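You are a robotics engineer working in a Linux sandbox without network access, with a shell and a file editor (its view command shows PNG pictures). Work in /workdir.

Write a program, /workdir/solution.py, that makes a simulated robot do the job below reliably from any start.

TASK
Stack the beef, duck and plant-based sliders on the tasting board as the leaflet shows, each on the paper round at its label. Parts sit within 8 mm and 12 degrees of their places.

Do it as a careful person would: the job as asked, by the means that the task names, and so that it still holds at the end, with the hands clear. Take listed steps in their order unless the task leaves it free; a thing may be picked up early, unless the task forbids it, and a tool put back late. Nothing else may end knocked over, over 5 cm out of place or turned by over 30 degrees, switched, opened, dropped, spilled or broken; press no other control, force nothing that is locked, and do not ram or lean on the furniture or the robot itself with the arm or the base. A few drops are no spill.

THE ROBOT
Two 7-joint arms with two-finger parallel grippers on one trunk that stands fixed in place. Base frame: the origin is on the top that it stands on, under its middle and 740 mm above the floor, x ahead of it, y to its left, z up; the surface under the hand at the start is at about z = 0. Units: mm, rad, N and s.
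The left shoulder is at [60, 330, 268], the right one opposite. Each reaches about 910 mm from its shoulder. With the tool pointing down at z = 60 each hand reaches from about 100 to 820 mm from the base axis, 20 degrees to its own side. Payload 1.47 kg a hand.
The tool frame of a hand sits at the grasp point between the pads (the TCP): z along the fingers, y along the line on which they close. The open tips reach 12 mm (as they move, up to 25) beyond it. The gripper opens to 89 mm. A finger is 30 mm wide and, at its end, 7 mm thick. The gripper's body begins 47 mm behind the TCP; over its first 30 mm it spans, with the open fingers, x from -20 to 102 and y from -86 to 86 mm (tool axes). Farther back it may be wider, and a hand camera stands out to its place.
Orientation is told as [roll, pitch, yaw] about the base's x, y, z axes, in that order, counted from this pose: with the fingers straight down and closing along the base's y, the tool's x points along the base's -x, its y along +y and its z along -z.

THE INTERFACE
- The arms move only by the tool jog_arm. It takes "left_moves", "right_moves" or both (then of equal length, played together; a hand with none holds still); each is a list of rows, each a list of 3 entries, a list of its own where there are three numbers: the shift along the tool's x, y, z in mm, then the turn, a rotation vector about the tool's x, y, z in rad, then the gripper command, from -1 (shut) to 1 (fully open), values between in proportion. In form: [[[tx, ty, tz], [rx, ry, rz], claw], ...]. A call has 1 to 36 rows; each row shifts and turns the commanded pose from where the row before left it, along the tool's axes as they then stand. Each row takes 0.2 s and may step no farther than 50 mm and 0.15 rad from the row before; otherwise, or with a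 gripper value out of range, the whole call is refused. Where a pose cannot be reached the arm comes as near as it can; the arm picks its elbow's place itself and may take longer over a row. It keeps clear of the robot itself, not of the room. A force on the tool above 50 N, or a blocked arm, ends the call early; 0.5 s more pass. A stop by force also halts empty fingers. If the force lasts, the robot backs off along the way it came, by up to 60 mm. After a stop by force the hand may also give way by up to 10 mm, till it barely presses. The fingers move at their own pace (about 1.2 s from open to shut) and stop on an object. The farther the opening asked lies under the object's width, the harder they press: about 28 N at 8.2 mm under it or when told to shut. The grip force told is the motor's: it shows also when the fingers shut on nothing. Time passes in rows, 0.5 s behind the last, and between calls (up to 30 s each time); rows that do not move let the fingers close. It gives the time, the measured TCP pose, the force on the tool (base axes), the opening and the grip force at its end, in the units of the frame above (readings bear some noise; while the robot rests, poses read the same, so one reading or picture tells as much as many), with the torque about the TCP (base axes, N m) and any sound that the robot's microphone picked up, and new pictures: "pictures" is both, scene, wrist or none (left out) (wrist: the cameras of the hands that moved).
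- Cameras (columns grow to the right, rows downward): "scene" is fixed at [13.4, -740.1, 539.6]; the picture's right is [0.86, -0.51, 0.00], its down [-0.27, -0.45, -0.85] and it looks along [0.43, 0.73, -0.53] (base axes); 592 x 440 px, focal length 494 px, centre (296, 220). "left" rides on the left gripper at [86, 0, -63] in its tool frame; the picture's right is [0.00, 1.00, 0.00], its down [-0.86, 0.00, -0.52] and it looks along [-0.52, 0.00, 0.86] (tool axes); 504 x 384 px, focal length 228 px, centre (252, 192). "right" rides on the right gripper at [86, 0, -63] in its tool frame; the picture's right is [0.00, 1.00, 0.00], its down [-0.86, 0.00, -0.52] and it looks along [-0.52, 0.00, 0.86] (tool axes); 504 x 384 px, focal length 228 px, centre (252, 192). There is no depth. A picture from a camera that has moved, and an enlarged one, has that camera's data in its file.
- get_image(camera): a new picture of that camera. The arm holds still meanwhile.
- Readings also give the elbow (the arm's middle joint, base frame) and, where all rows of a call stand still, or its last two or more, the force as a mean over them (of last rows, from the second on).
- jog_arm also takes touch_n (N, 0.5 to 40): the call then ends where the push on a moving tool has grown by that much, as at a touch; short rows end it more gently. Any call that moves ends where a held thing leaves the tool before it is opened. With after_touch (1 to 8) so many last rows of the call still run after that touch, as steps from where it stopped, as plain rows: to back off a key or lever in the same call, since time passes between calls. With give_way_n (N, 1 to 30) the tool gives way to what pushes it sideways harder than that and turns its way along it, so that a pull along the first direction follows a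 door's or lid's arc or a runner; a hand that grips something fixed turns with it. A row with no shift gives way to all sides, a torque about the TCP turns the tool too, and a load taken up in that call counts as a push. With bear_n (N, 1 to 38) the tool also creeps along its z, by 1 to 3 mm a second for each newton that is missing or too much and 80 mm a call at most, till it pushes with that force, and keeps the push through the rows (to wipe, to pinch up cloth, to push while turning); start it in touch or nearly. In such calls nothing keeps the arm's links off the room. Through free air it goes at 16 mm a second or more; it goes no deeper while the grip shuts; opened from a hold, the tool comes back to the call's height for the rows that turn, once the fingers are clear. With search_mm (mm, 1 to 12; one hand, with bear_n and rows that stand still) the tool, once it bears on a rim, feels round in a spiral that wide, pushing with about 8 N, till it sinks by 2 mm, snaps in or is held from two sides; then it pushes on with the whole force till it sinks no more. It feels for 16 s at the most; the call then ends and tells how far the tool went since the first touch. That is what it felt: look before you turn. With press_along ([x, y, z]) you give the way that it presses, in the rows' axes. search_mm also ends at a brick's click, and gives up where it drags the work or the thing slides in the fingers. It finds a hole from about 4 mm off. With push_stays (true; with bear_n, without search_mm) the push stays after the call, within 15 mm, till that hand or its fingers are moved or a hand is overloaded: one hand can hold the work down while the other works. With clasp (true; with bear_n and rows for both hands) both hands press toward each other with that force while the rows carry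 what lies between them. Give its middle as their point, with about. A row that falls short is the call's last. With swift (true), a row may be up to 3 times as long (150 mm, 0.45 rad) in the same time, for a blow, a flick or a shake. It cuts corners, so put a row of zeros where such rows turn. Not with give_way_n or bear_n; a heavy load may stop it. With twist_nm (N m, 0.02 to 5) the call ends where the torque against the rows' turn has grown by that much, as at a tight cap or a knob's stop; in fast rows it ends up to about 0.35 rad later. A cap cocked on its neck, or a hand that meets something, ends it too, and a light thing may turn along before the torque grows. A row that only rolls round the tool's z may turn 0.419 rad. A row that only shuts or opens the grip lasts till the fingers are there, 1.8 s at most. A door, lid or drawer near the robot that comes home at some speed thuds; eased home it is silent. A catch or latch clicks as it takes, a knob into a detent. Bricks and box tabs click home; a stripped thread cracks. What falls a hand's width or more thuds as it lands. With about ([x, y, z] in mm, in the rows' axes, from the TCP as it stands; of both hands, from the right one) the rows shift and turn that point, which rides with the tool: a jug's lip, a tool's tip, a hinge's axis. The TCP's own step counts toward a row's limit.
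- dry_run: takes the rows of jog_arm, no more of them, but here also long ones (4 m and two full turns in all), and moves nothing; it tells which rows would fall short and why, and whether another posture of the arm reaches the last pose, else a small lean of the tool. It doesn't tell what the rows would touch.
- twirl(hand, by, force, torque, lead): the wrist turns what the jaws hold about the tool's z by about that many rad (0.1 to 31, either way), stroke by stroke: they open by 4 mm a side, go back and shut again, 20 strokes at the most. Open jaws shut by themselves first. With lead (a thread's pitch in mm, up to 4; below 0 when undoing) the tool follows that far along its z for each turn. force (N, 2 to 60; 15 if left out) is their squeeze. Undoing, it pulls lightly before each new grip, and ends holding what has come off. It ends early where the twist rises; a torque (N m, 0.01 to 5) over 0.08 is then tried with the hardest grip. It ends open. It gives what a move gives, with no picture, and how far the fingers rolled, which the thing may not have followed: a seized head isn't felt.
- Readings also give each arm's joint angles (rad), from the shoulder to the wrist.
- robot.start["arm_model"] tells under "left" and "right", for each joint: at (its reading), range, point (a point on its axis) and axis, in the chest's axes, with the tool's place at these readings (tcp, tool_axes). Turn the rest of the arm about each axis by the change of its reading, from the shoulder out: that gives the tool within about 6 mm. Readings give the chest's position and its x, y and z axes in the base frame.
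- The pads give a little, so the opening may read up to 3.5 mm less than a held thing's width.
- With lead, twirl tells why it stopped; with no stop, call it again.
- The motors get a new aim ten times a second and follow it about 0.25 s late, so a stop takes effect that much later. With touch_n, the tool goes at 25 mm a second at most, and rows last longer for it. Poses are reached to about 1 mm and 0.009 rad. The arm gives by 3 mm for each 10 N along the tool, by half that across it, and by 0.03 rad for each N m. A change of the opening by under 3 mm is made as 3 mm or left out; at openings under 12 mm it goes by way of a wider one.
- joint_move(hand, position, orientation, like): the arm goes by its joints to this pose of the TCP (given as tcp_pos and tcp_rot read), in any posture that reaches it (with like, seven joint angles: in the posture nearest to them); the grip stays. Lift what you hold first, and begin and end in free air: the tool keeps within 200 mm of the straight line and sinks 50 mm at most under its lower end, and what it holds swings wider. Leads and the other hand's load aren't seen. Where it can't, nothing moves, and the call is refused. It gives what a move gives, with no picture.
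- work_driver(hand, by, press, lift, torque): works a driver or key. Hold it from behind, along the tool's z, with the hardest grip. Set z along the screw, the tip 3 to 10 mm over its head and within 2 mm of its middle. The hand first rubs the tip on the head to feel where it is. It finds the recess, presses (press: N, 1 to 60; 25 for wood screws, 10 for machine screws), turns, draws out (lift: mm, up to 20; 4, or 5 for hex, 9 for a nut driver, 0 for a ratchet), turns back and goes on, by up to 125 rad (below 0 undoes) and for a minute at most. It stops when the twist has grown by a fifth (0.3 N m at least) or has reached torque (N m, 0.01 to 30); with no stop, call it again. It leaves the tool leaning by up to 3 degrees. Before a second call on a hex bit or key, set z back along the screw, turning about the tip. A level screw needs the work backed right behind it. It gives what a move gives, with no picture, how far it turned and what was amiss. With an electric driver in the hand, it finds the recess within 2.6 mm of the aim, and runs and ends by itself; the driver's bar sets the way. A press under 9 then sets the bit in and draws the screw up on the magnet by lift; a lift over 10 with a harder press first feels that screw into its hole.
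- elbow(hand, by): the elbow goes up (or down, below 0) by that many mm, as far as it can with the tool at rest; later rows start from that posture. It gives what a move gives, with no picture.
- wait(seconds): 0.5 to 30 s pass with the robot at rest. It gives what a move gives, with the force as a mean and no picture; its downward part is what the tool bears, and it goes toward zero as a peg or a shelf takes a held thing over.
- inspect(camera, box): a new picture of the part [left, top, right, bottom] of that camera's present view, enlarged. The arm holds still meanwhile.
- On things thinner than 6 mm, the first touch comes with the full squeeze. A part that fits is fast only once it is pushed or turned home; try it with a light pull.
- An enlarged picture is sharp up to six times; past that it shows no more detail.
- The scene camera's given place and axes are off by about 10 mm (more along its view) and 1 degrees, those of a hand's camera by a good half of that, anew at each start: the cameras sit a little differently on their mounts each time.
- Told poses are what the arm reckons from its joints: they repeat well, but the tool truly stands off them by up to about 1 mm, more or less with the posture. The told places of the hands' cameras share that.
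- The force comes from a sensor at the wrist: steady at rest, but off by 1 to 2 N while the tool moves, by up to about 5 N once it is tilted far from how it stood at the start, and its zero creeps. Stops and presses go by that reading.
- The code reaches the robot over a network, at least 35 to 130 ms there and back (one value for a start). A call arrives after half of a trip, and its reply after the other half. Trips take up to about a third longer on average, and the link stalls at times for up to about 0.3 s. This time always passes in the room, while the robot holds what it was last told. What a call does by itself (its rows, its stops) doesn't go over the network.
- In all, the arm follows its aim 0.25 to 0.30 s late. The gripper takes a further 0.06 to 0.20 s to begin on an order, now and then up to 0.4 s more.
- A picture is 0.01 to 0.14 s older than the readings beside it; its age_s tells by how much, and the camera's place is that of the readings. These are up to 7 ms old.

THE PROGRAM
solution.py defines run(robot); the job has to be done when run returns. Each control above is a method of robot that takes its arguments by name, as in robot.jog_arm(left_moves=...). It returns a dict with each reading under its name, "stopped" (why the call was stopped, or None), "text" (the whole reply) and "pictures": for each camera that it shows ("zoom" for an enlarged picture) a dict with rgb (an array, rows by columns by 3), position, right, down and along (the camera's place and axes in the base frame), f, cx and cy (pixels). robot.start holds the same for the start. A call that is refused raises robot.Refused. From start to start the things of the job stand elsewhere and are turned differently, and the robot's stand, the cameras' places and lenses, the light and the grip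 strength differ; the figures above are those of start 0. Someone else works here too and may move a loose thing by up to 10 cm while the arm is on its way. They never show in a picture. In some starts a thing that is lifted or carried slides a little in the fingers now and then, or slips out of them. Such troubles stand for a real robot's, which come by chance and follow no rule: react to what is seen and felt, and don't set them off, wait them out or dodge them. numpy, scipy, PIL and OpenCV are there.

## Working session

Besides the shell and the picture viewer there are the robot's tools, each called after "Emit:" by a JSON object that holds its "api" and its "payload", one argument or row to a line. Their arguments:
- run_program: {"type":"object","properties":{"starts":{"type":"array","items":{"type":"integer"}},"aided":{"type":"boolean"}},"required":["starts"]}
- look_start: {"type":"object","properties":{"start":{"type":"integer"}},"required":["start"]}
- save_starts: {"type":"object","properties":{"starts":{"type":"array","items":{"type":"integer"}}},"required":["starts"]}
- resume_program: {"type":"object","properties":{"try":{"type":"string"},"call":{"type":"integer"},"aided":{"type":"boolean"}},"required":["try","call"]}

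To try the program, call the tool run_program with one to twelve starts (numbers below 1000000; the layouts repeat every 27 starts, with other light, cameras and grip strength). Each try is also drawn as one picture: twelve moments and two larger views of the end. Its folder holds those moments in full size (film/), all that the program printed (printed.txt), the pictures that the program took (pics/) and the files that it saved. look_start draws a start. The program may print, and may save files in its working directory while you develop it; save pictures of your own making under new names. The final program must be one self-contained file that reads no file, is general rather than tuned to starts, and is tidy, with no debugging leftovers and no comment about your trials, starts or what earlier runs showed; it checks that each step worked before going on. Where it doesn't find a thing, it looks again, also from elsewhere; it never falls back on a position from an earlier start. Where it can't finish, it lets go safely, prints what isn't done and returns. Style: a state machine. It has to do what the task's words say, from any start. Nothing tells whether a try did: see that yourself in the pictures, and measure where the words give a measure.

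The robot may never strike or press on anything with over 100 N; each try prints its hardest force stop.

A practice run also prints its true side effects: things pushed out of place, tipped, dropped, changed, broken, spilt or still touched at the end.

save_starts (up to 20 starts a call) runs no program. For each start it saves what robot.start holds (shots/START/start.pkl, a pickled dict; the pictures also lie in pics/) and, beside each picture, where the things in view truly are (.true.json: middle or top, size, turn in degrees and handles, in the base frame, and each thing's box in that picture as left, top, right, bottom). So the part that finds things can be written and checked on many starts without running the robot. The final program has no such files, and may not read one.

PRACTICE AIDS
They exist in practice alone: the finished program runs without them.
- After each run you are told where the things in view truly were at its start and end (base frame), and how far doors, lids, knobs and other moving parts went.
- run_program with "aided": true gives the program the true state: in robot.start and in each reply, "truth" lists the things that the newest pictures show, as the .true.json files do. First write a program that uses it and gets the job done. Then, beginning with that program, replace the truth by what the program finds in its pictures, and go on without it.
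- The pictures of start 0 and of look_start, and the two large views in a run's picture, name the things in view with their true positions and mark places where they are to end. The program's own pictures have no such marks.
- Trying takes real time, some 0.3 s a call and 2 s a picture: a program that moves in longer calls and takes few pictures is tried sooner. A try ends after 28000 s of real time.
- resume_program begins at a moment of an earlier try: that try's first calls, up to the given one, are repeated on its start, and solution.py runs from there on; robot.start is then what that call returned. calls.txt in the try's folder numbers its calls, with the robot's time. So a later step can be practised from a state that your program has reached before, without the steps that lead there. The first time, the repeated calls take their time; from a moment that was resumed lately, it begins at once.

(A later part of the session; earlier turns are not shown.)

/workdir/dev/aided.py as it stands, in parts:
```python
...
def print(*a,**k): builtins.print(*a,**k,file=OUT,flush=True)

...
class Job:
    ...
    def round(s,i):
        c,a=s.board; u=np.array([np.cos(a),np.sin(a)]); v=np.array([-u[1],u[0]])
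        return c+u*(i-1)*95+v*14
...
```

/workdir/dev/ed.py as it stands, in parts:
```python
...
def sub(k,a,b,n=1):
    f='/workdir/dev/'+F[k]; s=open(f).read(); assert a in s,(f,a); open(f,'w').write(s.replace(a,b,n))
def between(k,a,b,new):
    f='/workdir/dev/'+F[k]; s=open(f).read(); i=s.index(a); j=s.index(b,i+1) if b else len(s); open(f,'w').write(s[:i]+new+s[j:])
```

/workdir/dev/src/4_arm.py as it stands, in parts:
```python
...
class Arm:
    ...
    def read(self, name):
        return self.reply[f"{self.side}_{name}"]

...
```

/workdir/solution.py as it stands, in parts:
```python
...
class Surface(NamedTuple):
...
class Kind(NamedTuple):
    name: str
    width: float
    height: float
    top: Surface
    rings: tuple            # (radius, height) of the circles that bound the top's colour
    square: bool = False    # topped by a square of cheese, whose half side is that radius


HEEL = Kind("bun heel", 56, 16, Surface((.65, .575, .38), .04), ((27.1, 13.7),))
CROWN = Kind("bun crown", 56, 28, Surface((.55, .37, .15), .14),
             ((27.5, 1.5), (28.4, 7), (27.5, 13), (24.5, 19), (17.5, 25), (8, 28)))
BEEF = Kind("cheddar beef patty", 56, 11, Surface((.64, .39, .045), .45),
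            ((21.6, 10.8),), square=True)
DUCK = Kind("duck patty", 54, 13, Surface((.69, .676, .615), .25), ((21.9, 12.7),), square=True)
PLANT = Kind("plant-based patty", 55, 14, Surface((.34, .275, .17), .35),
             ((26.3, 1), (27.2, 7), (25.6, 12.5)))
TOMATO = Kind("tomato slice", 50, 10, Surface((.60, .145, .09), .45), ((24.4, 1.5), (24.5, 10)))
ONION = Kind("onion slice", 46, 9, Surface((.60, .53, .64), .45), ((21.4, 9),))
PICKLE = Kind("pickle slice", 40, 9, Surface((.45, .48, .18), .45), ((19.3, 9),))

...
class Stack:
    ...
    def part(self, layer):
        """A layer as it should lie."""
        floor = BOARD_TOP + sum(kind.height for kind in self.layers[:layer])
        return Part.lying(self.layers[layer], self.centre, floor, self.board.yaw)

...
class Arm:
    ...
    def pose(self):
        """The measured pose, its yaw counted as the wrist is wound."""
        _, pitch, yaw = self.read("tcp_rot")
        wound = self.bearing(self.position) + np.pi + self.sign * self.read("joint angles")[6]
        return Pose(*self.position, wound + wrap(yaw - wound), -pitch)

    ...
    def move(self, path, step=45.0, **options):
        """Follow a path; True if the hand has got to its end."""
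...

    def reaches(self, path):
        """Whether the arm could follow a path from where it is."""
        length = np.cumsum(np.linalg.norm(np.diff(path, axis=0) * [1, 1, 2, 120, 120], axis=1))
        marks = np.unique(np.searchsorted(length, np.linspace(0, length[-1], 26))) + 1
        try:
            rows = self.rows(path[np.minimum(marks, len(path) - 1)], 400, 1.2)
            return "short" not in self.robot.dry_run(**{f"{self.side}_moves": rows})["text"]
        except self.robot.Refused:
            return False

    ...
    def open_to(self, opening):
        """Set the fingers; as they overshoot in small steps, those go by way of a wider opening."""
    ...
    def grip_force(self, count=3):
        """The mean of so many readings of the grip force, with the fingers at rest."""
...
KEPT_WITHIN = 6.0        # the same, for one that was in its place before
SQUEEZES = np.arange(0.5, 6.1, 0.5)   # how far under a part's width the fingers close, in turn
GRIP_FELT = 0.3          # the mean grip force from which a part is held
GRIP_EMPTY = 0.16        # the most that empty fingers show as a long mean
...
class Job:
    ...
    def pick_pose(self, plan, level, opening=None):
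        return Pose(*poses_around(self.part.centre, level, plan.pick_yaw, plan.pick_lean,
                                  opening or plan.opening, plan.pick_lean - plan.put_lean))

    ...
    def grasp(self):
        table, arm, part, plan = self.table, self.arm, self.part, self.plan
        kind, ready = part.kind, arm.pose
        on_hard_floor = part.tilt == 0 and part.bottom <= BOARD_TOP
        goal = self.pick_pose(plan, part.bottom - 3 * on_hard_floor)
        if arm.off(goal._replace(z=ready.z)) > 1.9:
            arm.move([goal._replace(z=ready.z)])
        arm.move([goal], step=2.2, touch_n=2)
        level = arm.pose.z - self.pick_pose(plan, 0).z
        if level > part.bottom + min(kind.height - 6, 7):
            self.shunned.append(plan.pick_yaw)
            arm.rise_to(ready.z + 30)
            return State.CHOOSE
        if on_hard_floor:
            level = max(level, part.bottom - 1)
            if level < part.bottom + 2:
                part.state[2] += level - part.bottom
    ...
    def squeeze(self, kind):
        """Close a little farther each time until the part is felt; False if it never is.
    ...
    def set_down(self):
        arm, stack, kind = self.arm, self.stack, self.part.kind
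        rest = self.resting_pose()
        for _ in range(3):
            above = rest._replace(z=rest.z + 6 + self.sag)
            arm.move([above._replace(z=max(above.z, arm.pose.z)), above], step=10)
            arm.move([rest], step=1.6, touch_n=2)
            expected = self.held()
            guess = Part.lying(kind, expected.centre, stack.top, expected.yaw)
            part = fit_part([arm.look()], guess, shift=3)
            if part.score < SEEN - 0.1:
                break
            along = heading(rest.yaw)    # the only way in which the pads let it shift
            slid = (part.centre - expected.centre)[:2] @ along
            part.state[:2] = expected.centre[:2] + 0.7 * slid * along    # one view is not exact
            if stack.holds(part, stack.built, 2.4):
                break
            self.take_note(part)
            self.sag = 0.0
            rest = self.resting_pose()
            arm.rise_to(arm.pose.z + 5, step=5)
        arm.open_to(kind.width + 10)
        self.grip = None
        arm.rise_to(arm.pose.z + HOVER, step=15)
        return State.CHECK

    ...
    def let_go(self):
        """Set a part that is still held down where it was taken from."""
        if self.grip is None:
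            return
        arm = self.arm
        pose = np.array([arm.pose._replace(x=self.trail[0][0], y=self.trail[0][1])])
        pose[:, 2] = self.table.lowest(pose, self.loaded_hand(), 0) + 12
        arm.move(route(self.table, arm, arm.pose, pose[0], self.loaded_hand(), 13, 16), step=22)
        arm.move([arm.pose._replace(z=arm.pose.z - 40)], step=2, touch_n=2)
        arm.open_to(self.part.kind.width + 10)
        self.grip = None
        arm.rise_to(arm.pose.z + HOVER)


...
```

```bash
cd /workdir/dev; cat ed.py; cat build.sh; cat wrap.py; cat score.py; cat seg.sh
```

```text
F=dict(F='src/1_facts.py',V='src/2_vision.py',T='src/3_table.py',A='src/4_arm.py',J='src/5_job.py',W='wrap.py')
def sub(k,a,b,n=1):
    f='/workdir/dev/'+F[k]; s=open(f).read(); assert a in s,(f,a); open(f,'w').write(s.replace(a,b,n))
def between(k,a,b,new):
    f='/workdir/dev/'+F[k]; s=open(f).read(); i=s.index(a); j=s.index(b,i+1) if b else len(s); open(f,'w').write(s[:i]+new+s[j:])
#!/bin/bash
# build.sh [dev [extra.py]]
cd /workdir
cat dev/src/*.py > solution.py
[ "$1" = dev ] && cat dev/wrap.py $2 >> solution.py
python3 -c "import solution" && wc -l solution.py; rm -rf __pycache__


# ======================= development harness (not part of the solution) =======================
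import pickle as _pk, traceback as _tb, time as _time
np.set_printoptions(precision=1, suppress=True, linewidth=200)
_OUT = open('out.txt', 'w'); _LOG = []; _BRIEF = []
_KN = {'slider bun heel':HEEL,'sesame slider crown':CROWN,'cheddar beef patty':BEEF,'white cheese duck patty':DUCK,'plain plant-based patty':PLANT,'tomato slice':TOMATO,'red onion slice':ONION,'pickle slice':PICKLE}
def _p(*a): print(*a, file=_OUT, flush=True)
class _Proxy:
    def __init__(s, r): s.r = r; s.start = r.start; s.Refused = r.Refused; s.job = None; s.clock = 0; s.truth = None; s.n = 0; s.hook = None
    def __getattr__(s, name):
        def call(**k):
            if s.hook and name == 'jog_arm':
                rep = s.hook(s, k)
                if rep: return rep
            return s.do(name, **k)
        return call
    def do(s, name, **k):
        s.n += 1
        try: rep = getattr(s.r, name)(**k)
        except s.Refused as e: _p('   #%d REFUSED' % s.n, name, e); raise
        side = k.get('hand') or ('left' if 'left_moves' in k else 'right' if 'right_moves' in k else s.job.arm.side)
        if name == 'dry_run':
            if 'short' in rep['text']: _p('   #%d dry' % s.n, rep['text'][:200].replace('\n', ' '))
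            return rep
        if name == 'get_image':
            a = [a for a in s.job.arms if a.side == k['camera']][0]; s.truth = rep.get('truth')
            _LOG.append(dict(tag=s.state, n=s.n, side=a.side, pos=a.position, axes=a.axes, width=a.read('grip_width'), truth=s.truth, mount=a.camera.mount, white=a.camera.white, kind=s.job.part and s.job.part.kind.name, cam={x: v for x, v in rep['pictures'][a.side].items() if x != 'rgb'}))
            _p('   #%d look %d' % (s.n, len(_LOG) - 1)); return rep
        s.clock = rep['clock']
        extra = [l for l in rep['text'].split('\n') if 'sound' in l or 'short' in l]
        _p('   #%d %s %s%s' % (s.n, name[:5], side[0], len(k.get(side + '_moves', [])) or ''), np.array(rep[side + '_tcp_pos']), 'rot', np.round(rep[side + '_tcp_rot'], 2).tolist(), 'w %.1f ff %.1f' % (rep[side + '_grip_width'], rep[side + '_finger_force']), 'F', np.array(rep[side + '_contact_force']), 'j', np.array(rep[side + '_joint angles']), (rep['stopped'] or '')[:70], *[e[:120] for e in extra])
        return rep
_fit_part = fit_part
def fit_part(views, guess, shift=5.0, rise=0.0, tilt=0.0):
    p = _fit_part(views, guess, shift, rise, tilt)
    px = _STATE.get('px')
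    if px and px.state not in ('calibrate', 'search'):
        ts = [t for t in (px.truth or []) if _KN.get(t['name']) is p.kind]
        t = min(ts, key=lambda t: np.linalg.norm(t['centre'] - p.centre), default=None)
        _p('      fit', p.kind.name, p.centre, 'tilt %.0f yaw %.0f score %.2f' % (np.degrees(p.tilt), np.degrees(wrap(p.yaw, np.pi / 2)), p.score), 'moved', p.centre - guess.centre, *(('err', p.centre - t['centre'], 'ttilt', t['tilt']) if t else ()))
    return p
_fit_board = fit_board
def fit_board(views, board, shift):
    b, sc = _fit_board(views, board, shift)
    if shift < 5: _p('      board', b.centre - board.centre, 'yaw %.1f score %.2f' % (np.degrees(b.yaw - board.yaw), sc))
    return b, sc
_strays, _measure = Table.strays, Table.measure
def _err(p):
    ts = [t for t in (_STATE['px'].truth or []) if _KN.get(t['name']) is p.kind]
    t = min(ts, key=lambda t: np.linalg.norm(t['centre'] - p.centre), default=None)
    return '%s tilt %.0f score %.2f' % (p.centre, np.degrees(p.tilt), p.score) + (' err %s ttilt %s' % (p.centre - t['centre'], t['tilt']) if t else '')
def _st(s, views, kind):
    r = _strays(s, views, kind)
    for p in r[:3]: _p('      stray', kind.name, _err(p))
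    return r
def _me(s, views, guess, shift):
    p = _measure(s, views, guess, shift)
    if shift < 7: _p('      measured', _err(p))
    return p
Table.strays, Table.measure = _st, _me
_gf = Arm.grip_force
def _g(s, count=3):
    f = _gf(s, count); j = _STATE['px'].job
    _p('      GRIP', _STATE['px'].state, j.part and j.part.kind.name.replace(' ', '_'), '%.1f %.1f %.1f' % (j.part.kind.width - s.opening if j.part else 0, s.read('grip_width'), f))
    return f
Arm.grip_force = _g
_STATE = {}
def run(robot):
    px = _Proxy(robot); job = Job(px); px.job = job; px.state = ''; _STATE['px'] = px
    def wrapstate(name):
        f = getattr(job, name)
        def g():
            px.state = name
            _p('== %s t=%.0f' % (name, px.clock), job.stack and (job.stack.name, job.stack.built), job.part and job.part.kind.name)
            if name == 'grasp': _p('   plan', np.round(job.plan, 2).tolist())
            r = f()
            normal = dict(survey='CALIBRATE', calibrate='CHOOSE', approach='GRASP', grasp='CARRY', carry='SET_DOWN', set_down='CHECK', check='CHOOSE', review='END').get(name)
            if name == 'calibrate':
                _p('   parts', [(p.kind.name[:6], p.centre[:2].round().tolist(), round(p.score, 2)) for p in job.table.loose], [a.camera.mount * [1, 1, 1, 100, 100, 100] for a in job.arms], job.table.board, job.table.pans)
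                if len(job.table.loose) < 15: _BRIEF.append('unseen %d' % (15 - len(job.table.loose)))
            if name == 'search' or normal and r.name != normal or name == 'check' and job.trail:
                if r.name != 'REVIEW' and (name != 'review' or job.stack): _BRIEF.append('%s(%s%s #%d)' % (name, job.stack.name if job.stack else '', job.stack.built if job.stack else '', px.n))
            return r
        setattr(job, name, g)
    for st in State:
        if st.name != 'END': wrapstate(st.name.lower())
    if 'inject' in globals(): inject(px, job)
    t0 = _time.process_time()
    try: job.run()
    except Exception: _p(_tb.format_exc()); print(_tb.format_exc()[-700:])
    finally: _pk.dump(_LOG, open('log.pkl', 'wb'))
    print('t=%.0f calls=%d cpu=%.0f' % (px.clock, px.n, _time.process_time() - t0), *_BRIEF)
"""score.py <run number>: summary of each try's log"""
import sys,glob,re,numpy as np
for d in sorted(glob.glob('/workdir/runs/%s_*'%sys.argv[1])):
    s=open(d+'/out.txt').read()
    ff=[float(x) for x in re.findall(r' ff ([\d.]+)',s)]
    Fs=np.array([[float(y) for y in x.split()] for x in re.findall(r' F \[([^\]]*)\]',s)])
    bs=[float(x) for x in re.findall(r'board .* score ([\d.]+)',s)]
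    j=np.array([[float(y) for y in x.split()] for x in re.findall(r' j \[([^\]]*)\]',s)])
    sc=[float(x) for x in re.findall(r'== check.*\n.*\n.*score ([\d.]+)',s)]
    print(d[14:],'ffmax %.1f Fmax %.1f board %.2f check %.2f'%(max(ff),np.linalg.norm(Fs,axis=1).max(),min(bs or [0]),min(sc or [0])),'j3 %.1f j5 %.1f'%(abs(j[:,2]).max(),abs(j[:,4]).max()),'joint',s.count(' joint '),'refused',s.count('REFUSED'),'dry',s.count(' dry '),'short',len(re.findall(r'jog_a.*short',s)),'sound',s.count('sound'))
#!/bin/bash
# seg.sh run from to  : log lines between call numbers
f=$(ls -d /workdir/runs/$1* | head -1)/out.txt
awk -v a=$2 -v b=$3 '/^   #/{n=substr($1,2)+0} n>=a&&n<=b' $f | sed -E 's/ j \[[^]]*\]//; s/ +/ /g' | cut -c1-${4:-170}
```

```bash
cd /workdir/dev; cat src/3_table.py; ls /workdir/runs | tail -30
```

```text
# ---------------------------------------------------------- what is on the table

DRIFT = 100.0    # how far someone may have moved a loose part since it was seen


@dataclass(eq=False)
class Stack:
    """One slider on its paper round."""
    name: str
    board: Slab
    index: int
    built: int = 0
    given_up: bool = False

    @property
    def layers(self):
        return SLIDERS[self.name][1]

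    @property
    def in_work(self):
        return self.built < len(self.layers) and not self.given_up

    @property
    def centre(self):
        return self.board.place(ROUNDS[self.index])

    @property
    def top(self):
        return BOARD_TOP + sum(kind.height for kind in self.layers[:self.built])

    def part(self, layer):
        """A layer as it should lie."""
        floor = BOARD_TOP + sum(kind.height for kind in self.layers[:layer])
        return Part.lying(self.layers[layer], self.centre, floor, self.board.yaw)

    def holds(self, part, layer, within):
        """Whether a measured part lies where that layer belongs."""
        ideal = self.part(layer)
        askew = abs(wrap(part.yaw - ideal.yaw, np.pi / 2)) * part.kind.square
        return (part.score > SEEN and distance(part.centre, ideal.centre) < within
                and abs(part.bottom - ideal.bottom) < 4 and max(askew, part.tilt) < 0.13)


class Table:
    """The board, the pans, the loose parts and the stacks, as last seen."""

    def __init__(self):
        self.board = None
        self.pans, self.loose, self.stacks = [], [], []

    def placed(self):
        return [stack.part(layer) for stack in self.stacks for layer in range(stack.built)]

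    def heights(self, xy, margin=0.0, without=None, drift=0.0):
        """The height of the tallest thing within a margin of each point.

        Loose parts count as far as they may have drifted from where they were seen.
        """
        things = [(self.board.outside(xy), BOARD_TOP)] if self.board else []
        for pan in self.pans:
            outside = pan.outside(xy)
            things += [(outside, PAN_FLOOR), (np.maximum(outside, -outside - RIM_WIDTH), PAN_RIM)]
        for parts, extra in ((self.loose, drift), (self.placed(), 0)):
            things += [(np.linalg.norm(xy - part.centre[:2], axis=-1) - part.kind.width / 2 - extra,
                        part.top) for part in parts if part is not without]
        heights = np.zeros(np.shape(xy)[:-1])
        for outside, top in things:
            heights = np.maximum(heights, np.where(outside < margin, top, 0))
        return heights

    def lowest(self, poses, hand, margin, without=None, drift=0.0):
        """For each pose, the height of the TCP at which the hand would touch something."""
        offsets = hand @ tool_axes(poses).transpose(0, 2, 1)
        below = self.heights(poses[:, None, :2] + offsets[..., :2], margin, without, drift)
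        return (below - offsets[..., 2]).max(axis=1)

    def knows(self, views, part, without=None):
        """Whether what was taken for a part is rather one that is on record already."""
        tops = [stack.part(stack.built - 1) for stack in self.stacks if stack.built]
        return any(fit_part(views, other, shift=3).score > part.score - 0.08
                   for other in self.loose + tops
                   if other is not without and distance(part.centre, other.centre) < 25)

    def follow(self, view, part):
        """Measure a loose part anew, also where it has been pushed aside; False if unseen."""
        found = fit_part([view], part, shift=4)
        if found.score < SEEN + 0.1:
            guesses = [Part.lying(part.kind, xy, self.heights(xy, without=part))
                       for xy in spot(view, part.kind, part.bottom)]
            others = [fit_part([view], guess) for guess in guesses
                      if distance(guess.centre, part.centre) < DRIFT + 30
                      and guess.bottom < PAN_RIM - 1]
            found = max([found] + [other for other in others if other.score > SEEN
                                   and not self.knows([view], other, part)],
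                        key=lambda other: other.score)
        if found.score < SEEN:
            return outline_shows(view, part)
        part.state, part.score = found.state, found.score
        return True

    def measure(self, views, guess, shift):
        """Measure a part that may lie at any height and tilt."""
        free = fit_part(views, guess, shift, rise=shift, tilt=0.3)
        free = fit_part(views, free, shift=2, rise=2, tilt=0.1)
        levels = self.heights(free.centre[:2] + np.vstack(
            [share * free.kind.width * circle(16) for share in (0.2, 0.42)]))
        gap, even = free.bottom - levels.max(), np.ptp(levels) < 1
        if gap < 2.5 and (gap > -6 if even else gap > -3 and free.tilt < 0.12):
            return fit_part(views, Part.lying(free.kind, free.centre, levels.max(), free.yaw), 3)
        return free

    def strays(self, views, kind):
        """Parts of a kind that the views show and that are not on record, the best first."""
        found = []
        for floor in {PAN_FLOOR, BOARD_TOP + 4} | {stack.top for stack in self.stacks}:
            for xy in gather([xy for view in views for xy in spot(view, kind, floor)], 20):
                near = best_views(views, at_height(xy, floor + kind.height), 3)
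                if near and self.heights(xy, kind.width / 2) > floor - 10:
                    part = self.measure(near, Part.lying(kind, xy, floor), shift=7)
                    if part.score > SEEN - 0.1 and not self.knows(near, part):
                        found.append(part)
        return sorted(found, key=lambda part: -part.score)
029_start147
029_start148
030_start149
030_start150
030_start151
030_start152
030_start153
030_start154
030_start155
030_start156
030_start157
030_start158
030_start159
030_start160
031_start159
032_start146
032_start159
033_start159
034_start132
034_start146
034_start147
034_start159
035_start151
035_start155
035_start159
035_start161
035_start162
035_start163
035_start164
035_start165
```

```bash
cd /workdir/dev; cat t15.py; echo; cat t17.py; python3 t15.py 2>&1 | tail -70; python3 t17.py | tail -40
```

```text
import glob,collections,re,sys,numpy as np
D=collections.defaultdict(list)
for f in sorted(glob.glob(f'runs/{sys.argv[1]}_*/scan.txt')):
    for l in open(f):
        p=l.split(); D[(p[0],float(p[1]))].append([float(x) for x in p[2:]])
for k in sorted(D):
    v=np.array(D[k]); ok=v[v[:,0]==0]
    F=(ok[:,2]+ok[:,4])/2
    print(k[0][:14].ljust(14),k[1],'odd %d/%d'%(v[:,0].sum(),len(v)),'F',np.percentile(F,[10,50,90]).round(1),'w',np.median(ok[:,3]),'peak',v[:,[2,4]].max())

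import glob,collections,numpy as np
S=collections.defaultdict(list)
for f in sorted(glob.glob('/workdir/runs/034_*/scan.txt')):
    rows=[l.split() for l in open(f)]; last=None; seen=collections.Counter()
    for i in range(0,len(rows),7):
        r=rows[i:i+7]; k,u=r[0][0],float(r[0][1])
        if last is None or u<=last[1] or k!=last[0]:
            seen[k]+=1; cur={}
            if not (k.startswith('plant') and seen[k]>1): S[k].append(cur)
        cur[u]=np.array([[float(x[2]),(float(x[4])+float(x[6]))/2] for x in r]); last=(k,u)
for k,v in S.items():
    if k[:3] in ('bun','che','oni','pic'):
        print(k,' | '.join(' '.join('%.1f%s'%(np.median(a[:,1]),'*'*int(a[:,0].any())) for a in c.values()) for c in v))
for T in (0.3,0.5,0.7):
  print('T',T)
  for k,v in S.items():
    odd=[];F=[];U=[];miss=0
    for c in v:
        p=1
        for u,a in c.items():
            o=a[:,0].mean(); hit=((a[:,0]==0)&(a[:,1]>=T))
            odd.append(p*o); F+= [(p/7,x) for x in a[hit,1]]; U.append((p*hit.mean(),u)); p*=1-o-hit.mean()
        miss+=p
    F=np.array(F);U=np.array(U)
    print('  ',k[:12].ljust(12),'odd %.3f'%(sum(odd)/len(v)),'F %.1f'%np.average(F[:,1],weights=F[:,0]),'under %.1f'%np.average(U[:,1],weights=U[:,0]),'left %.2f'%(miss/len(v)))
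Traceback (most recent call last):
  File "/workdir/dev/t15.py", line 3, in <module>
    for f in sorted(glob.glob(f'runs/{sys.argv[1]}_*/scan.txt')):
                                      ~~~~~~~~^^^
IndexError: list index out of range
bun_heel 0.1 0.4 0.2 0.6* | 0.2 0.4 0.4 0.8* | 0.1 0.1 0.1 0.6 0.8 0.6* | 0.4 1.0* | 0.1 0.2 0.4 0.4 1.1* | 0.3 0.6 0.9* | 0.1 0.1 0.1 0.6 0.4 0.9* | 0.4 5.0* | 0.1 0.1 0.1 0.5 0.6 0.8* | 0.1 0.1 0.0 0.5 0.9 1.0* | 0.3 0.8* | 0.1 0.1 0.1 0.7 0.6 1.1*
cheddar_beef_patty 0.1 0.9 2.8 6.1* | 0.1 2.0 3.0* | 0.1 2.6 3.5 6.8* | 0.1 2.5 3.6* | 0.1 2.9 2.8 3.8* | 0.1 2.7 2.8 3.7* | 0.1 0.1 0.1 1.6 | 0.6 2.4 3.3*
pickle_slice 0.2 0.6 0.3 0.9* | 0.1 0.1 1.2 1.0* | 0.5 0.6 0.6 5.3* | 0.1 0.1 0.8 0.8 0.5* | 0.1 0.2 0.8 1.3 1.2* | 0.1 0.1 0.9 1.2* | 0.1 0.6 0.4 0.4* | 0.1 0.1 0.9 1.0*
onion_slice 0.1 0.1 0.9 2.0* | 0.1 0.1 0.1 1.6 2.6 3.0* | 0.1 0.1 0.6 1.8* | 0.1 0.1 0.9 2.2*
bun_crown 0.1 0.9 1.5* | 0.1 0.1 0.1 0.1 0.8 1.6 | 0.1 0.8 1.6* | 0.9 1.2* | 0.1 0.1 0.8 1.2 2.4* | 0.1 0.1 0.6 1.2* | 0.7 1.9* | 0.1 0.7 0.9 1.8* | 0.4 1.2 1.9* | 1.1 1.6* | 0.1 0.1 0.1 0.1 0.8 1.8* | 0.1 0.8 1.4*
T 0.3
   bun_heel     odd 0.030 F 0.6 under 1.8 left 0.00
   cheddar_beef odd 0.000 F 1.9 under 1.0 left 0.02
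   duck_patty   odd 0.000 F 0.7 under 0.6 left 0.00
   tomato_slice odd 0.005 F 0.9 under 1.5 left 0.00
   plant-based_ odd 0.000 F 0.9 under 1.8 left 0.00
   pickle_slice odd 0.001 F 0.8 under 1.7 left 0.00
   onion_slice  odd 0.000 F 0.9 under 1.5 left 0.00
   bun_crown    odd 0.002 F 0.8 under 1.6 left 0.00
T 0.5
   bun_heel     odd 0.110 F 0.7 under 2.2 left 0.05
   cheddar_beef odd 0.003 F 2.0 under 1.0 left 0.04
   duck_patty   odd 0.013 F 0.8 under 0.8 left 0.00
   tomato_slice odd 0.019 F 0.9 under 1.6 left 0.01
   plant-based_ odd 0.000 F 0.9 under 1.8 left 0.00
   pickle_slice odd 0.018 F 0.9 under 1.8 left 0.03
   onion_slice  odd 0.005 F 1.1 under 1.6 left 0.00
   bun_crown    odd 0.013 F 1.0 under 1.7 left 0.00
T 0.7
   bun_heel     odd 0.182 F 0.9 under 2.5 left 0.17
   cheddar_beef odd 0.005 F 2.3 under 1.1 left 0.05
   duck_patty   odd 0.043 F 1.0 under 1.0 left 0.04
   tomato_slice odd 0.049 F 1.0 under 1.6 left 0.06
   plant-based_ odd 0.037 F 1.1 under 1.9 left 0.04
   pickle_slice odd 0.059 F 1.0 under 2.0 left 0.06
   onion_slice  odd 0.038 F 1.4 under 1.7 left 0.00
   bun_crown    odd 0.041 F 1.1 under 1.8 left 0.01
```

```bash
cd /workdir/runs; for d in 035_*; do echo $d; grep GRIP $d/out.txt | awk '{ if ($3!=k || $4<u) printf "\n  %s %s:", $2,$3; printf " %s=%s", $4,$6; k=$3; u=$4}'; echo; done | head -150; diff <(sed -n '/def squeeze/,/def take_note/p' ../dev/clean_v2.py) /dev/null; grep -n "squeeze" ../dev/clean_v2.py
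```

```text
035_start151

  grasp bun_heel: 0.5=0.1 1.0=0.4
  grasp bun_heel: 0.5=0.3 0.5=0.1 1.0=0.1 1.5=0.2 2.0=0.4
  grasp bun_heel: 0.5=0.1 1.0=0.1 1.5=0.5
  grasp cheddar_beef_patty: 0.5=0.1 1.0=0.9
  grasp duck_patty: 0.5=0.2 1.0=1.7
  grasp tomato_slice: 0.5=0.0 1.0=0.1 1.5=1.3
  grasp cheddar_beef_patty: 0.5=0.6
  grasp tomato_slice: 0.5=0.0 1.0=0.8 1.0=0.6
  grasp plant-based_patty: 0.5=0.0 1.0=0.2 1.5=0.0 2.0=1.2
  grasp pickle_slice: 0.5=0.1 1.0=0.0 1.5=1.1 1.5=0.1
  grasp pickle_slice: 0.5=0.1 1.0=0.0 1.5=0.3 2.0=0.5 2.5=0.6 2.5=0.1
  grasp pickle_slice: 0.5=0.0 1.0=0.0 1.5=0.8 2.0=0.7 2.5=1.7 2.5=0.1
  grasp pickle_slice: 0.5=0.6 1.0=0.5 1.5=0.4
  grasp onion_slice: 0.5=0.5
  grasp pickle_slice: 0.5=0.1 1.0=0.1 1.5=1.0
  grasp bun_crown: 0.5=0.7 0.5=0.4 0.5=0.1 1.0=0.6
035_start155

  grasp bun_heel: 0.5=0.1 1.0=0.3
  grasp bun_heel: 0.5=0.3 1.0=0.4
  grasp bun_heel: 0.5=0.1 1.0=0.0 1.5=0.1 2.0=0.0 2.5=0.5
  grasp tomato_slice: 0.5=0.1 1.0=0.6
  grasp duck_patty: 0.5=0.8
  grasp cheddar_beef_patty: 0.5=0.8
  grasp plant-based_patty: 0.5=0.0 1.0=0.7
  grasp tomato_slice: 0.5=0.7
  grasp cheddar_beef_patty: 0.5=1.0
  grasp pickle_slice: 0.5=0.1 1.0=0.5
  grasp onion_slice: 0.5=0.1 1.0=0.4
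  grasp pickle_slice: 0.5=0.4 0.5=0.2
  grasp bun_crown: 0.5=0.6 0.5=0.0 1.0=0.1 1.5=0.0 2.0=0.8
  grasp bun_crown: 0.5=0.3 1.0=0.1 1.5=0.9
035_start159

  grasp bun_heel: 0.5=0.1 1.0=0.0 1.5=0.0 2.0=0.1 2.5=0.5
  grasp bun_heel: 0.5=0.5 0.5=0.1 1.0=0.1 1.5=0.1 2.0=0.0 2.5=0.7
  grasp cheddar_beef_patty: 0.5=0.0 1.0=1.0
  grasp duck_patty: 0.5=0.7
  grasp tomato_slice: 0.5=0.1 1.0=0.8
  grasp cheddar_beef_patty: 0.5=0.3
  grasp tomato_slice: 0.5=0.7 0.5=0.4
  grasp plant-based_patty: 0.5=0.1 1.0=0.1 1.5=0.9
  grasp pickle_slice: 0.5=0.0 1.0=0.3
  grasp onion_slice: 0.5=0.0 1.0=0.6
  grasp pickle_slice: 0.5=0.1 1.0=0.1 1.5=0.1 2.0=1.2
  grasp bun_crown: 0.5=0.1 1.0=0.5
  grasp bun_crown: 0.5=0.0 1.0=0.1 1.5=0.1 2.0=0.5
  grasp bun_crown: 0.5=0.0 1.0=0.5
035_start161

  grasp bun_heel: 0.5=0.0 1.0=0.1 1.5=0.7
  grasp bun_heel: 0.5=0.4 0.5=0.1 1.0=0.0 1.5=0.4
  grasp cheddar_beef_patty: 0.5=0.3 1.0=1.9
  grasp duck_patty: 0.5=0.1 1.0=0.5 1.0=0.1
  grasp duck_patty: 0.5=0.1 1.0=0.0 1.5=0.0 2.0=0.9 2.5=1.5
  grasp tomato_slice: 0.5=0.1 1.0=0.4
  grasp cheddar_beef_patty: 0.5=0.4
  grasp tomato_slice: 0.5=0.3
  grasp plant-based_patty: 0.5=1.1
  grasp pickle_slice: 0.5=0.1 1.0=0.0 1.5=1.1
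  grasp onion_slice: 0.5=0.1 1.0=0.6
  grasp pickle_slice: 0.5=0.0 1.0=0.0 1.5=0.1 2.0=1.0
  grasp bun_crown: 0.5=0.0 1.0=0.0 1.5=0.0 2.0=0.0 2.5=0.1 3.0=0.1 3.5=1.1
  grasp bun_crown: 0.5=0.5 0.5=0.1 1.0=0.1 1.5=0.1 2.0=1.0
035_start162

  grasp bun_heel: 0.5=0.0 1.0=0.1 1.5=0.4
  grasp bun_heel: 0.5=0.0 1.0=0.1 1.5=0.2 2.0=0.5
  grasp bun_heel: 0.5=0.1 1.0=0.3 1.5=0.3 2.0=0.9
  grasp tomato_slice: 0.5=0.0 1.0=0.1 1.5=0.0 2.0=1.2
  grasp duck_patty: 0.5=0.6
  grasp cheddar_beef_patty: 0.5=0.9
  grasp plant-based_patty: 0.5=0.2 1.0=1.1
  grasp tomato_slice: 0.5=0.2 1.0=0.1 1.5=0.5
  grasp cheddar_beef_patty: 0.5=0.6
  grasp pickle_slice: 0.5=0.2 1.0=0.4
  grasp onion_slice: 0.5=0.0 1.0=0.1 1.5=1.3
  grasp pickle_slice: 0.5=0.1 1.0=0.6 1.0=0.4
  grasp bun_crown: 0.5=0.1 1.0=0.7
  grasp bun_crown: 0.5=0.0 1.0=0.1 1.5=0.0 2.0=0.0 2.5=0.3 3.0=0.1 3.5=0.8
  grasp bun_crown: 0.5=0.0 1.0=1.0
035_start163

  grasp bun_heel: 0.5=0.1 1.0=0.2 1.5=0.7
  grasp bun_heel: 0.5=0.3 1.0=0.5
  grasp bun_heel: 0.5=0.0 1.0=0.1 1.5=0.1 2.0=0.1 2.5=0.2 3.0=1.1
  grasp cheddar_beef_patty: 0.5=0.1 1.0=0.7
  grasp duck_patty: 0.5=0.6
  grasp tomato_slice: 0.5=0.1 1.0=0.0 1.5=0.4
  grasp cheddar_beef_patty: 0.5=0.0 1.0=1.4
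  grasp tomato_slice: 0.5=0.4 0.5=0.1 0.5=0.1 1.0=0.1 1.5=1.0 2.0=1.0
  grasp plant-based_patty: 0.5=1.1
  grasp pickle_slice: 0.5=0.2 1.0=0.1 1.5=0.3 2.0=0.7
  grasp onion_slice: 0.5=0.1 1.0=0.1 1.5=0.1 2.0=1.1
  grasp pickle_slice: 0.5=0.1 1.0=0.0 1.5=0.6
  grasp bun_crown: 0.5=0.4 0.5=0.2 1.0=0.9
  grasp bun_crown: 0.5=0.2 1.0=0.1 1.5=0.0 2.0=0.1 2.5=1.1
035_start164

  grasp bun_heel: 0.5=0.1 1.0=0.1 1.5=0.4
  grasp bun_heel: 0.5=0.4 0.5=0.0 1.0=0.1 1.5=0.5
  grasp tomato_slice: 0.5=0.3 1.0=0.1 1.5=1.1
  grasp duck_patty: 0.5=0.5
  grasp cheddar_beef_patty: 0.5=0.5
  grasp plant-based_patty: 0.5=0.1 1.0=0.1 1.5=0.0 2.0=1.0
  grasp tomato_slice: 0.5=0.4 0.5=0.4
  grasp cheddar_beef_patty: 0.5=0.4
  grasp pickle_slice: 0.5=0.0 1.0=0.4
  grasp onion_slice: 0.5=0.0 1.0=0.4
  grasp pickle_slice: 0.5=0.0 1.0=0.0 1.5=0.3 2.0=0.4 2.0=0.6
  grasp bun_crown: 0.5=0.0 1.0=0.0 1.5=0.9
  grasp bun_crown: 0.5=0.0 1.0=0.0 1.5=0.0 2.0=1.1
  grasp bun_crown: 0.5=0.8
035_start165

  grasp bun_heel: 0.5=0.0 1.0=0.1 1.5=0.2 2.0=0.2 2.5=0.4
  grasp bun_heel: 0.5=0.1 1.0=0.4
  grasp bun_heel: 0.5=0.1 1.0=0.1 1.5=0.3 2.0=0.5
  grasp cheddar_beef_patty: 0.5=0.1 1.0=1.3
  grasp duck_patty: 0.5=0.3 1.0=0.6
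  grasp tomato_slice: 0.5=0.1 1.0=0.1 1.5=0.6
  grasp cheddar_beef_patty: 0.5=0.3
  grasp tomato_slice: 0.5=0.1 1.0=0.8
  grasp plant-based_patty: 0.5=0.1 1.0=0.1 1.5=0.1 2.0=0.1 2.5=1.3
  grasp pickle_slice: 0.5=0.1 1.0=0.7
  grasp onion_slice: 0.5=0.0 1.0=0.0 1.5=1.2
  grasp pickle_slice: 0.5=0.1 1.0=0.0 1.5=0.1 2.0=1.1
  grasp bun_crown: 0.5=0.5 0.5=0.1 1.0=0.8
  grasp bun_crown: 0.5=0.0 1.0=0.2 1.5=0.6
1,13d0
<     def squeeze(self, kind):
<         """Close until the part is held, but lightly; False if nothing is felt."""
<         least, aim, most = GRIP_FORCES
<         under = kind.squeeze
<         for _ in range(4):
<             self.arm.open_to(kind.width - under)
<             force = self.arm.grip_force()
<             if least <= force <= most:
<                 break
<             under += float(np.clip((aim - force) / kind.stiffness, -2, 1.5))
<         return force >= least
< 
<     def take_note(self, part):
33:    squeeze: float    # opening under its width that just holds it
974:    GRASP = auto()       # reach down, squeeze lightly, lift
1293:        closed = self.pick_pose(plan, level + TIP_CLEARANCE, kind.width - kind.squeeze - 1)
1295:        if not self.squeeze(kind):
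1308:    def squeeze(self, kind):
1311:        under = kind.squeeze
```

```bash
cd /workdir/runs; cat > ../dev/t18.py <<'E'
import glob,re,sys,numpy as np
R=[]
for f in sorted(sum([glob.glob(f'/workdir/runs/{r}_*/out.txt') for r in sys.argv[1:]],[])):
    st=None; last=None; L=open(f).read().split('\n')
    for i,l in enumerate(L):
        if l.startswith('=='): st=l.split()[1]
        m=re.match(r'\s+#(\d+) (jog_a|wait) (\w+) \[([^\]]*)\].* F \[([^\]]*)\] j \[[^\]]*\](.*)',l)
        if not m: continue
        p=np.array(m[4].split(),float);F=np.array(m[5].split(),float)
        if m[6].strip() and last is not None: R.append((f[14:26],int(m[1]),st,m[3],p[2]-last[0][2],F-last[1],m[6].strip()))
        last=(p,F)
for st in ('grasp','set_down'):
    r=[x for x in R if x[2]==st]; dz=np.array([x[5][2] for x in r])
    print(st,len(r),np.histogram(dz,[-9,-.5,.5,1,1.5,2,3,4,5,7,10,99])[0])
    for x in r:
        if x[5][2]<1.5 or st=='set_down': print('  ',x[0],x[1],x[3],'%.1f'%x[4],x[5].round(1),x[6][:70])
E
python3 ../dev/t18.py 035 029 028 | head -90
```

```text
grasp 279 [  1  91 121  57   7   0   1   0   0   1   0]
   028_start132 48 l12 -23.1 [ 0.3 -0.2  1. ] stopped in row 12 (left hand): the force on the tool changed by as muc
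   028_start132 54 l3 5.2 [-0.1 -0.1 -0.3] stopped in row 1 (left hand): the held thing left the tool; the comman
   028_start132 76 l12 -21.9 [-0.1  0.3  0.5] stopped in row 12 (left hand): the force on the tool changed by as muc
   028_start132 101 l12 -22.4 [-0.1 -0.2  0.9] stopped in row 12 (left hand): the force on the tool changed by as muc
   028_start132 128 r10 -17.2 [0.4 0.1 0.5] stopped in row 10 (right hand): the force on the tool changed by as mu
   028_start132 152 r10 -19.3 [ 0.2 -0.2  0.2] stopped in row 10 (right hand): the force on the tool changed by as mu
   028_start132 154 r1 0.3 [ 0.  -0.3 -0.3] stopped in row 1 (right hand): the held thing left the tool; the comma
   028_start132 183 r9 -15.7 [0.1 0.3 0.5] stopped in row 9 (right hand): the force on the tool changed by as muc
   028_start132 206 r9 -17.0 [0.3 0.1 0.8] stopped in row 9 (right hand): the force on the tool changed by as muc
   028_start132 231 r9 -16.0 [0.1 0.1 0. ] stopped in row 9 (right hand): the force on the tool changed by as muc
   028_start132 233 r1 0.3 [0.  0.  0.1] stopped in row 1 (right hand): the held thing left the tool; the comma
   028_start132 254 r11 -20.6 [ 0.4 -0.4  0.6] stopped in row 11 (right hand): the force on the tool changed by as mu
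   028_start132 277 r9 -15.8 [-0.2 -0.7  1.2] stopped in row 9 (right hand): the force on the tool changed by as muc
   028_start132 301 r9 -15.8 [-0.4 -0.1  0.6] stopped in row 9 (right hand): the force on the tool changed by as muc
   028_start132 331 r9 -14.9 [-0.2  0.1  1. ] stopped in row 9 (right hand): the force on the tool changed by as muc
   028_start132 333 r1 -0.5 [ 0.1 -0.2  0.3] stopped in row 1 (right hand): the held thing left the tool; the comma
   028_start132 359 l17 -34.1 [-0.2  0.3  1.2] stopped in row 17 (left hand): the force on the tool changed by as muc
   028_start132 385 l17 -34.1 [-0.9 -0.5  1.1] stopped in row 17 (left hand): the force on the tool changed by as muc
   028_start132 391 l3 5.2 [ 0.3 -0.4 -0.4] stopped in row 1 (left hand): the held thing left the tool; the comman
   028_start132 411 l18 -35.0 [-0.3  0.3  0.2] stopped in row 18 (left hand): the force on the tool changed by as muc
   028_start140 51 l12 -22.6 [ 0.  -0.1  1.1] stopped in row 12 (left hand): the force on the tool changed by as muc
   028_start140 77 l12 -21.7 [0.2 0.2 0.4] stopped in row 12 (left hand): the force on the tool changed by as muc
   028_start140 101 l11 -21.1 [ 0.  -0.3  0.5] stopped in row 11 (left hand): the force on the tool changed by as muc
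   028_start140 127 r9 -16.0 [0.  0.5 0. ] stopped in row 9 (right hand): the force on the tool changed by as muc
   028_start140 200 r11 -19.4 [-0.3  0.1  1.1] stopped in row 11 (right hand): the force on the tool changed by as mu
   028_start140 226 r10 -16.9 [ 0.5 -0.6  0.6] stopped in row 10 (right hand): the force on the tool changed by as mu
   028_start140 250 r11 -20.3 [ 0.2 -0.6  1.1] stopped in row 11 (right hand): the force on the tool changed by as mu
   028_start140 304 r9 -16.8 [0.2 0.  0.1] stopped in row 9 (right hand): the force on the tool changed by as muc
   028_start140 329 r10 -17.1 [0.1 0.5 0.5] stopped in row 10 (right hand): the force on the tool changed by as mu
   028_start140 353 r9 -14.7 [ 0.  -0.4  0.3] stopped in row 9 (right hand): the force on the tool changed by as muc
   028_start140 377 r9 -14.8 [-0.5 -0.5  0.2] stopped in row 9 (right hand): the force on the tool changed by as muc
   028_start140 401 r8 -14.6 [0.2 0.2 0.7] stopped in row 8 (right hand): the force on the tool changed by as muc
   028_start140 438 l17 -33.8 [-0.6 -0.4  1.1] stopped in row 17 (left hand): the force on the tool changed by as muc
   028_start140 462 l17 -33.6 [-0.2  0.   0.2] stopped in row 17 (left hand): the force on the tool changed by as muc
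   028_start140 486 l17 -33.8 [-0.3 -0.1  0.6] stopped in row 17 (left hand): the force on the tool changed by as muc
   028_start142 48 l12 -21.9 [ 0.3 -0.3  0.7] stopped in row 12 (left hand): the force on the tool changed by as muc
   028_start142 75 l12 -21.6 [-0.2 -0.3  1.3] stopped in row 12 (left hand): the force on the tool changed by as muc
   028_start142 126 r9 -15.8 [-0.3  0.4  0.8] stopped in row 9 (right hand): the force on the tool changed by as muc
   028_start142 151 r10 -18.0 [-0.1 -0.2  0.8] stopped in row 10 (right hand): the force on the tool changed by as mu
   028_start142 232 r9 -15.4 [-0.8 -0.3  0.4] stopped in row 9 (right hand): the force on the tool changed by as muc
   028_start142 263 r9 -15.5 [-0.1  0.   0.6] stopped in row 9 (right hand): the force on the tool changed by as muc
   028_start142 299 r10 -16.9 [ 0.  -0.1  0.2] stopped in row 10 (right hand): the force on the tool changed by as mu
   028_start142 322 r9 -14.2 [0.2 0.1 0.4] stopped in row 9 (right hand): the force on the tool changed by as muc
   028_start142 347 r9 -14.6 [-0.8 -0.4  0.8] stopped in row 9 (right hand): the force on the tool changed by as muc
   028_start142 371 r9 -14.8 [ 0.2 -0.2  0.6] stopped in row 9 (right hand): the force on the tool changed by as muc
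   028_start142 405 l17 -34.2 [-0.2  0.2  0.6] stopped in row 17 (left hand): the force on the tool changed by as muc
   028_start142 429 l17 -33.6 [ 0.  -0.2  0.5] stopped in row 17 (left hand): the force on the tool changed by as muc
   028_start142 456 l18 -34.5 [-0.5  0.5  1.2] stopped in row 18 (left hand): the force on the tool changed by as muc
   029_start143 49 l12 -22.2 [ 0.  -0.3  1.1] stopped in row 12 (left hand): the force on the tool changed by as muc
   029_start143 83 l12 -21.6 [-0.2  0.4  0.6] stopped in row 12 (left hand): the force on the tool changed by as muc
   029_start143 107 l12 -22.1 [0.1 0.4 0.2] stopped in row 12 (left hand): the force on the tool changed by as muc
   029_start143 134 r9 -17.1 [0.  0.6 0.8] stopped in row 9 (right hand): the force on the tool changed by as muc
   029_start143 159 r10 -19.1 [0.1 0.2 0.3] stopped in row 10 (right hand): the force on the tool changed by as mu
   029_start143 184 r9 -16.2 [-0.2 -0.4  0.7] stopped in row 9 (right hand): the force on the tool changed by as muc
   029_start143 207 r10 -17.3 [0.2 0.4 0.6] stopped in row 10 (right hand): the force on the tool changed by as mu
   029_start143 233 r9 -16.0 [-0.4  0.1  0.5] stopped in row 9 (right hand): the force on the tool changed by as muc
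   029_start143 257 r11 -19.6 [-0.1  0.1  0.8] stopped in row 11 (right hand): the force on the tool changed by as mu
   029_start143 280 r9 -14.7 [ 0.1 -0.2  0.4] stopped in row 9 (right hand): the force on the tool changed by as muc
   029_start143 304 r9 -15.3 [-0.1 -0.1  0.5] stopped in row 9 (right hand): the force on the tool changed by as muc
   029_start143 328 r9 -15.2 [-0.3 -0.1  0.6] stopped in row 9 (right hand): the force on the tool changed by as muc
   029_start143 356 l17 -34.3 [-0.1 -0.1  0.2] stopped in row 17 (left hand): the force on the tool changed by as muc
   029_start143 382 l17 -34.4 [-0.6 -0.4  1.1] stopped in row 17 (left hand): the force on the tool changed by as muc
   029_start143 407 l17 -34.1 [ 0.2 -0.8  0.3] stopped in row 17 (left hand): the force on the tool changed by as muc
   029_start144 48 l12 -22.4 [0.  0.3 0.5] stopped in row 12 (left hand): the force on the tool changed by as muc
   029_start144 74 l12 -22.3 [0.  0.2 0.5] stopped in row 12 (left hand): the force on the tool changed by as muc
   029_start144 100 l12 -22.4 [-0.2  0.2  0.7] stopped in row 12 (left hand): the force on the tool changed by as muc
   029_start144 127 r10 -17.7 [-0.6 -0.4  0.3] stopped in row 10 (right hand): the force on the tool changed by as mu
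   029_start144 186 r9 -14.7 [-0.1  0.2  0.7] stopped in row 9 (right hand): the force on the tool changed by as muc
   029_start144 210 r10 -16.6 [-0.2  0.6  0.6] stopped in row 10 (right hand): the force on the tool changed by as mu
   029_start144 237 r9 -15.6 [ 0.5 -0.3  0.9] stopped in row 9 (right hand): the force on the tool changed by as muc
   029_start144 261 r11 -19.9 [0.7 0.8 1.3] stopped in row 11 (right hand): the force on the tool changed by as mu
   029_start144 284 r9 -14.9 [-0.3  0.2  0.2] stopped in row 9 (right hand): the force on the tool changed by as muc
   029_start144 313 r9 -15.6 [-0.3  0.   0.7] stopped in row 9 (right hand): the force on the tool changed by as muc
   029_start144 337 r9 -14.8 [0.1 0.1 0.6] stopped in row 9 (right hand): the force on the tool changed by as muc
   029_start144 365 l17 -34.0 [0.4 0.  1.3] stopped in row 17 (left hand): the force on the tool changed by as muc
   029_start144 391 l17 -34.0 [-0.1  0.4  0.5] stopped in row 17 (left hand): the force on the tool changed by as muc
   029_start144 416 l18 -34.5 [-0.1 -0.2  0.8] stopped in row 18 (left hand): the force on the tool changed by as muc
   029_start145 51 l12 -22.2 [-0.2 -0.1  1. ] stopped in row 12 (left hand): the force on the tool changed by as muc
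   029_start145 75 l12 -21.6 [-0.2  0.   0.5] stopped in row 12 (left hand): the force on the tool changed by as muc
   029_start145 100 l12 -21.8 [0.  0.  0.3] stopped in row 12 (left hand): the force on the tool changed by as muc
   029_start145 129 r10 -17.3 [ 0.  -0.2  0.8] stopped in row 10 (right hand): the force on the tool changed by as mu
   029_start145 155 r10 -18.4 [-0.1  0.1  0.3] stopped in row 10 (right hand): the force on the tool changed by as mu
   029_start145 179 r9 -14.6 [ 0.1 -0.4  0.4] stopped in row 9 (right hand): the force on the tool changed by as muc
   029_start145 202 r10 -17.4 [-0.3  0.2  0.2] stopped in row 10 (right hand): the force on the tool changed by as mu
   029_start145 228 r9 -15.6 [-0.7  0.1  1.3] stopped in row 9 (right hand): the force on the tool changed by as muc
   029_start145 251 r11 -20.8 [-0.1 -0.3  1. ] stopped in row 11 (right hand): the force on the tool changed by as mu
   029_start145 275 r9 -14.6 [-0.3  0.   1.1] stopped in row 9 (right hand): the force on the tool changed by as muc
   029_start145 300 r9 -14.2 [-0.4 -0.5  0.1] stopped in row 9 (right hand): the force on the tool changed by as muc
   029_start145 324 r9 -15.9 [0.  0.4 0.7] stopped in row 9 (right hand): the force on the tool changed by as mucTraceback (most recent call last):
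  File "/workdir/runs/../dev/t18.py", line 16, in <module>
    if x[5][2]<1.5 or st=='set_down': print('  ',x[0],x[1],x[3],'%.1f'%x[4],x[5].round(1),x[6][:70])
                                      ~~~~~^^^^^^^^^^^^^^^^^^^^^^^^^^^^^^^^^^^^^^^^^^^^^^^^^^^^^^^^^
BrokenPipeError: [Errno 32] Broken pipe
```

```bash
cd /workdir/dev; cat > e_next.py <<'E'
from ed import *
sub('F','''    height: float
    top: Surface
''','''    height: float
    hold: float             # the grip force that carries it
    top: Surface
''')
sub('F','Kind("bun heel", 56, 16, Surface','Kind("bun heel", 56, 16, .35, Surface')
sub('F','Kind("bun crown", 56, 28, Surface','Kind("bun crown", 56, 28, .55, Surface')
sub('F','Kind("cheddar beef patty", 56, 11, Surface','Kind("cheddar beef patty", 56, 11, .7, Surface')
sub('F','''DUCK = Kind("duck patty", 54, 13, Surface((.69, .676, .615), .25), ((21.9, 12.7),), square=True)''',
'''DUCK = Kind("duck patty", 54, 13, .7, Surface((.69, .676, .615), .25),
            ((21.9, 12.7),), square=True)''')
sub('F','Kind("plant-based patty", 55, 14, Surface','Kind("plant-based patty", 55, 14, .6, Surface')
sub('F','''TOMATO = Kind("tomato slice", 50, 10, Surface((.60, .145, .09), .45), ((24.4, 1.5), (24.5, 10)))''',
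'''TOMATO = Kind("tomato slice", 50, 10, .6, Surface((.60, .145, .09), .45), ((24.4, 1.5), (24.5, 10)))''')
sub('F','Kind("onion slice", 46, 9, Surface','Kind("onion slice", 46, 9, .55, Surface')
sub('F','Kind("pickle slice", 40, 9, Surface','Kind("pickle slice", 40, 9, .5, Surface')
sub('J','SQUEEZES = np.arange(0.5, 6.1, 0.5)','SQUEEZES = np.arange(1.0, 6.1, 0.5)')
sub('J','# the mean grip force from which a part is held','# the mean grip force from which a part is felt')
between('J','    def squeeze(self, kind):','    def take_note','''    def squeeze(self, kind):
        """Close a little farther each time until the part is held; False if it is never felt.

        Fingers that run deep into soft food jolt and crush it, so they go on for two steps
        at the most once they feel it.  A part that has slipped is held harder.
        """
        felt = 0
        for under in SQUEEZES:
            self.arm.open_to(kind.width - under)
            force = self.arm.grip_force()
            felt += force > GRIP_FELT
            if force > kind.hold * (1 + self.slips) or felt > 2:
                break
        return felt > 0

''')
sub('A','''    def reaches(self, path):''','''    def feel_down(self, pose, step, touch, expected):
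        """Sink toward a pose until a touch; above the expected height it must be felt twice."""
        for _ in range(5):
            before = self.pose.z
            self.move([pose], step, touch_n=touch)
            if self.pose.z < expected or before - self.pose.z < 1:
                break

    def reaches(self, path):''')
sub('J','''        arm.move([goal], step=2.2, touch_n=2)
''','''        arm.feel_down(goal, 2.2, touch=2, expected=self.pick_pose(plan, part.bottom + 2).z)
''')
sub('J','''            arm.move([rest], step=1.6, touch_n=2)
''','''            arm.feel_down(rest, 1.6, touch=4, expected=rest.z + 2)
''')
sub('J','''        arm.move([arm.pose._replace(z=arm.pose.z - 40)], step=2, touch_n=2)
''','''        arm.feel_down(arm.pose._replace(z=arm.pose.z - 40), 2, touch=2, expected=0)
''')
E
python3 e_next.py && ./build.sh && awk 'length>100' ../solution.py; grep -n "Kind(" src/*.py; ./build.sh dev
```

```text
1475 solution.py
src/1_facts.py:29:class Kind(NamedTuple):
src/1_facts.py:39:HEEL = Kind("bun heel", 56, 16, .35, Surface((.65, .575, .38), .04), ((27.1, 13.7),))
src/1_facts.py:40:CROWN = Kind("bun crown", 56, 28, .55, Surface((.55, .37, .15), .14),
src/1_facts.py:42:BEEF = Kind("cheddar beef patty", 56, 11, .7, Surface((.64, .39, .045), .45),
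src/1_facts.py:44:DUCK = Kind("duck patty", 54, 13, .7, Surface((.69, .676, .615), .25),
src/1_facts.py:46:PLANT = Kind("plant-based patty", 55, 14, .6, Surface((.34, .275, .17), .35),
src/1_facts.py:48:TOMATO = Kind("tomato slice", 50, 10, .6, Surface((.60, .145, .09), .45), ((24.4, 1.5), (24.5, 10)))
src/1_facts.py:49:ONION = Kind("onion slice", 46, 9, .55, Surface((.60, .53, .64), .45), ((21.4, 9),))
src/1_facts.py:50:PICKLE = Kind("pickle slice", 40, 9, .5, Surface((.45, .48, .18), .45), ((19.3, 9),))
1568 solution.py
```

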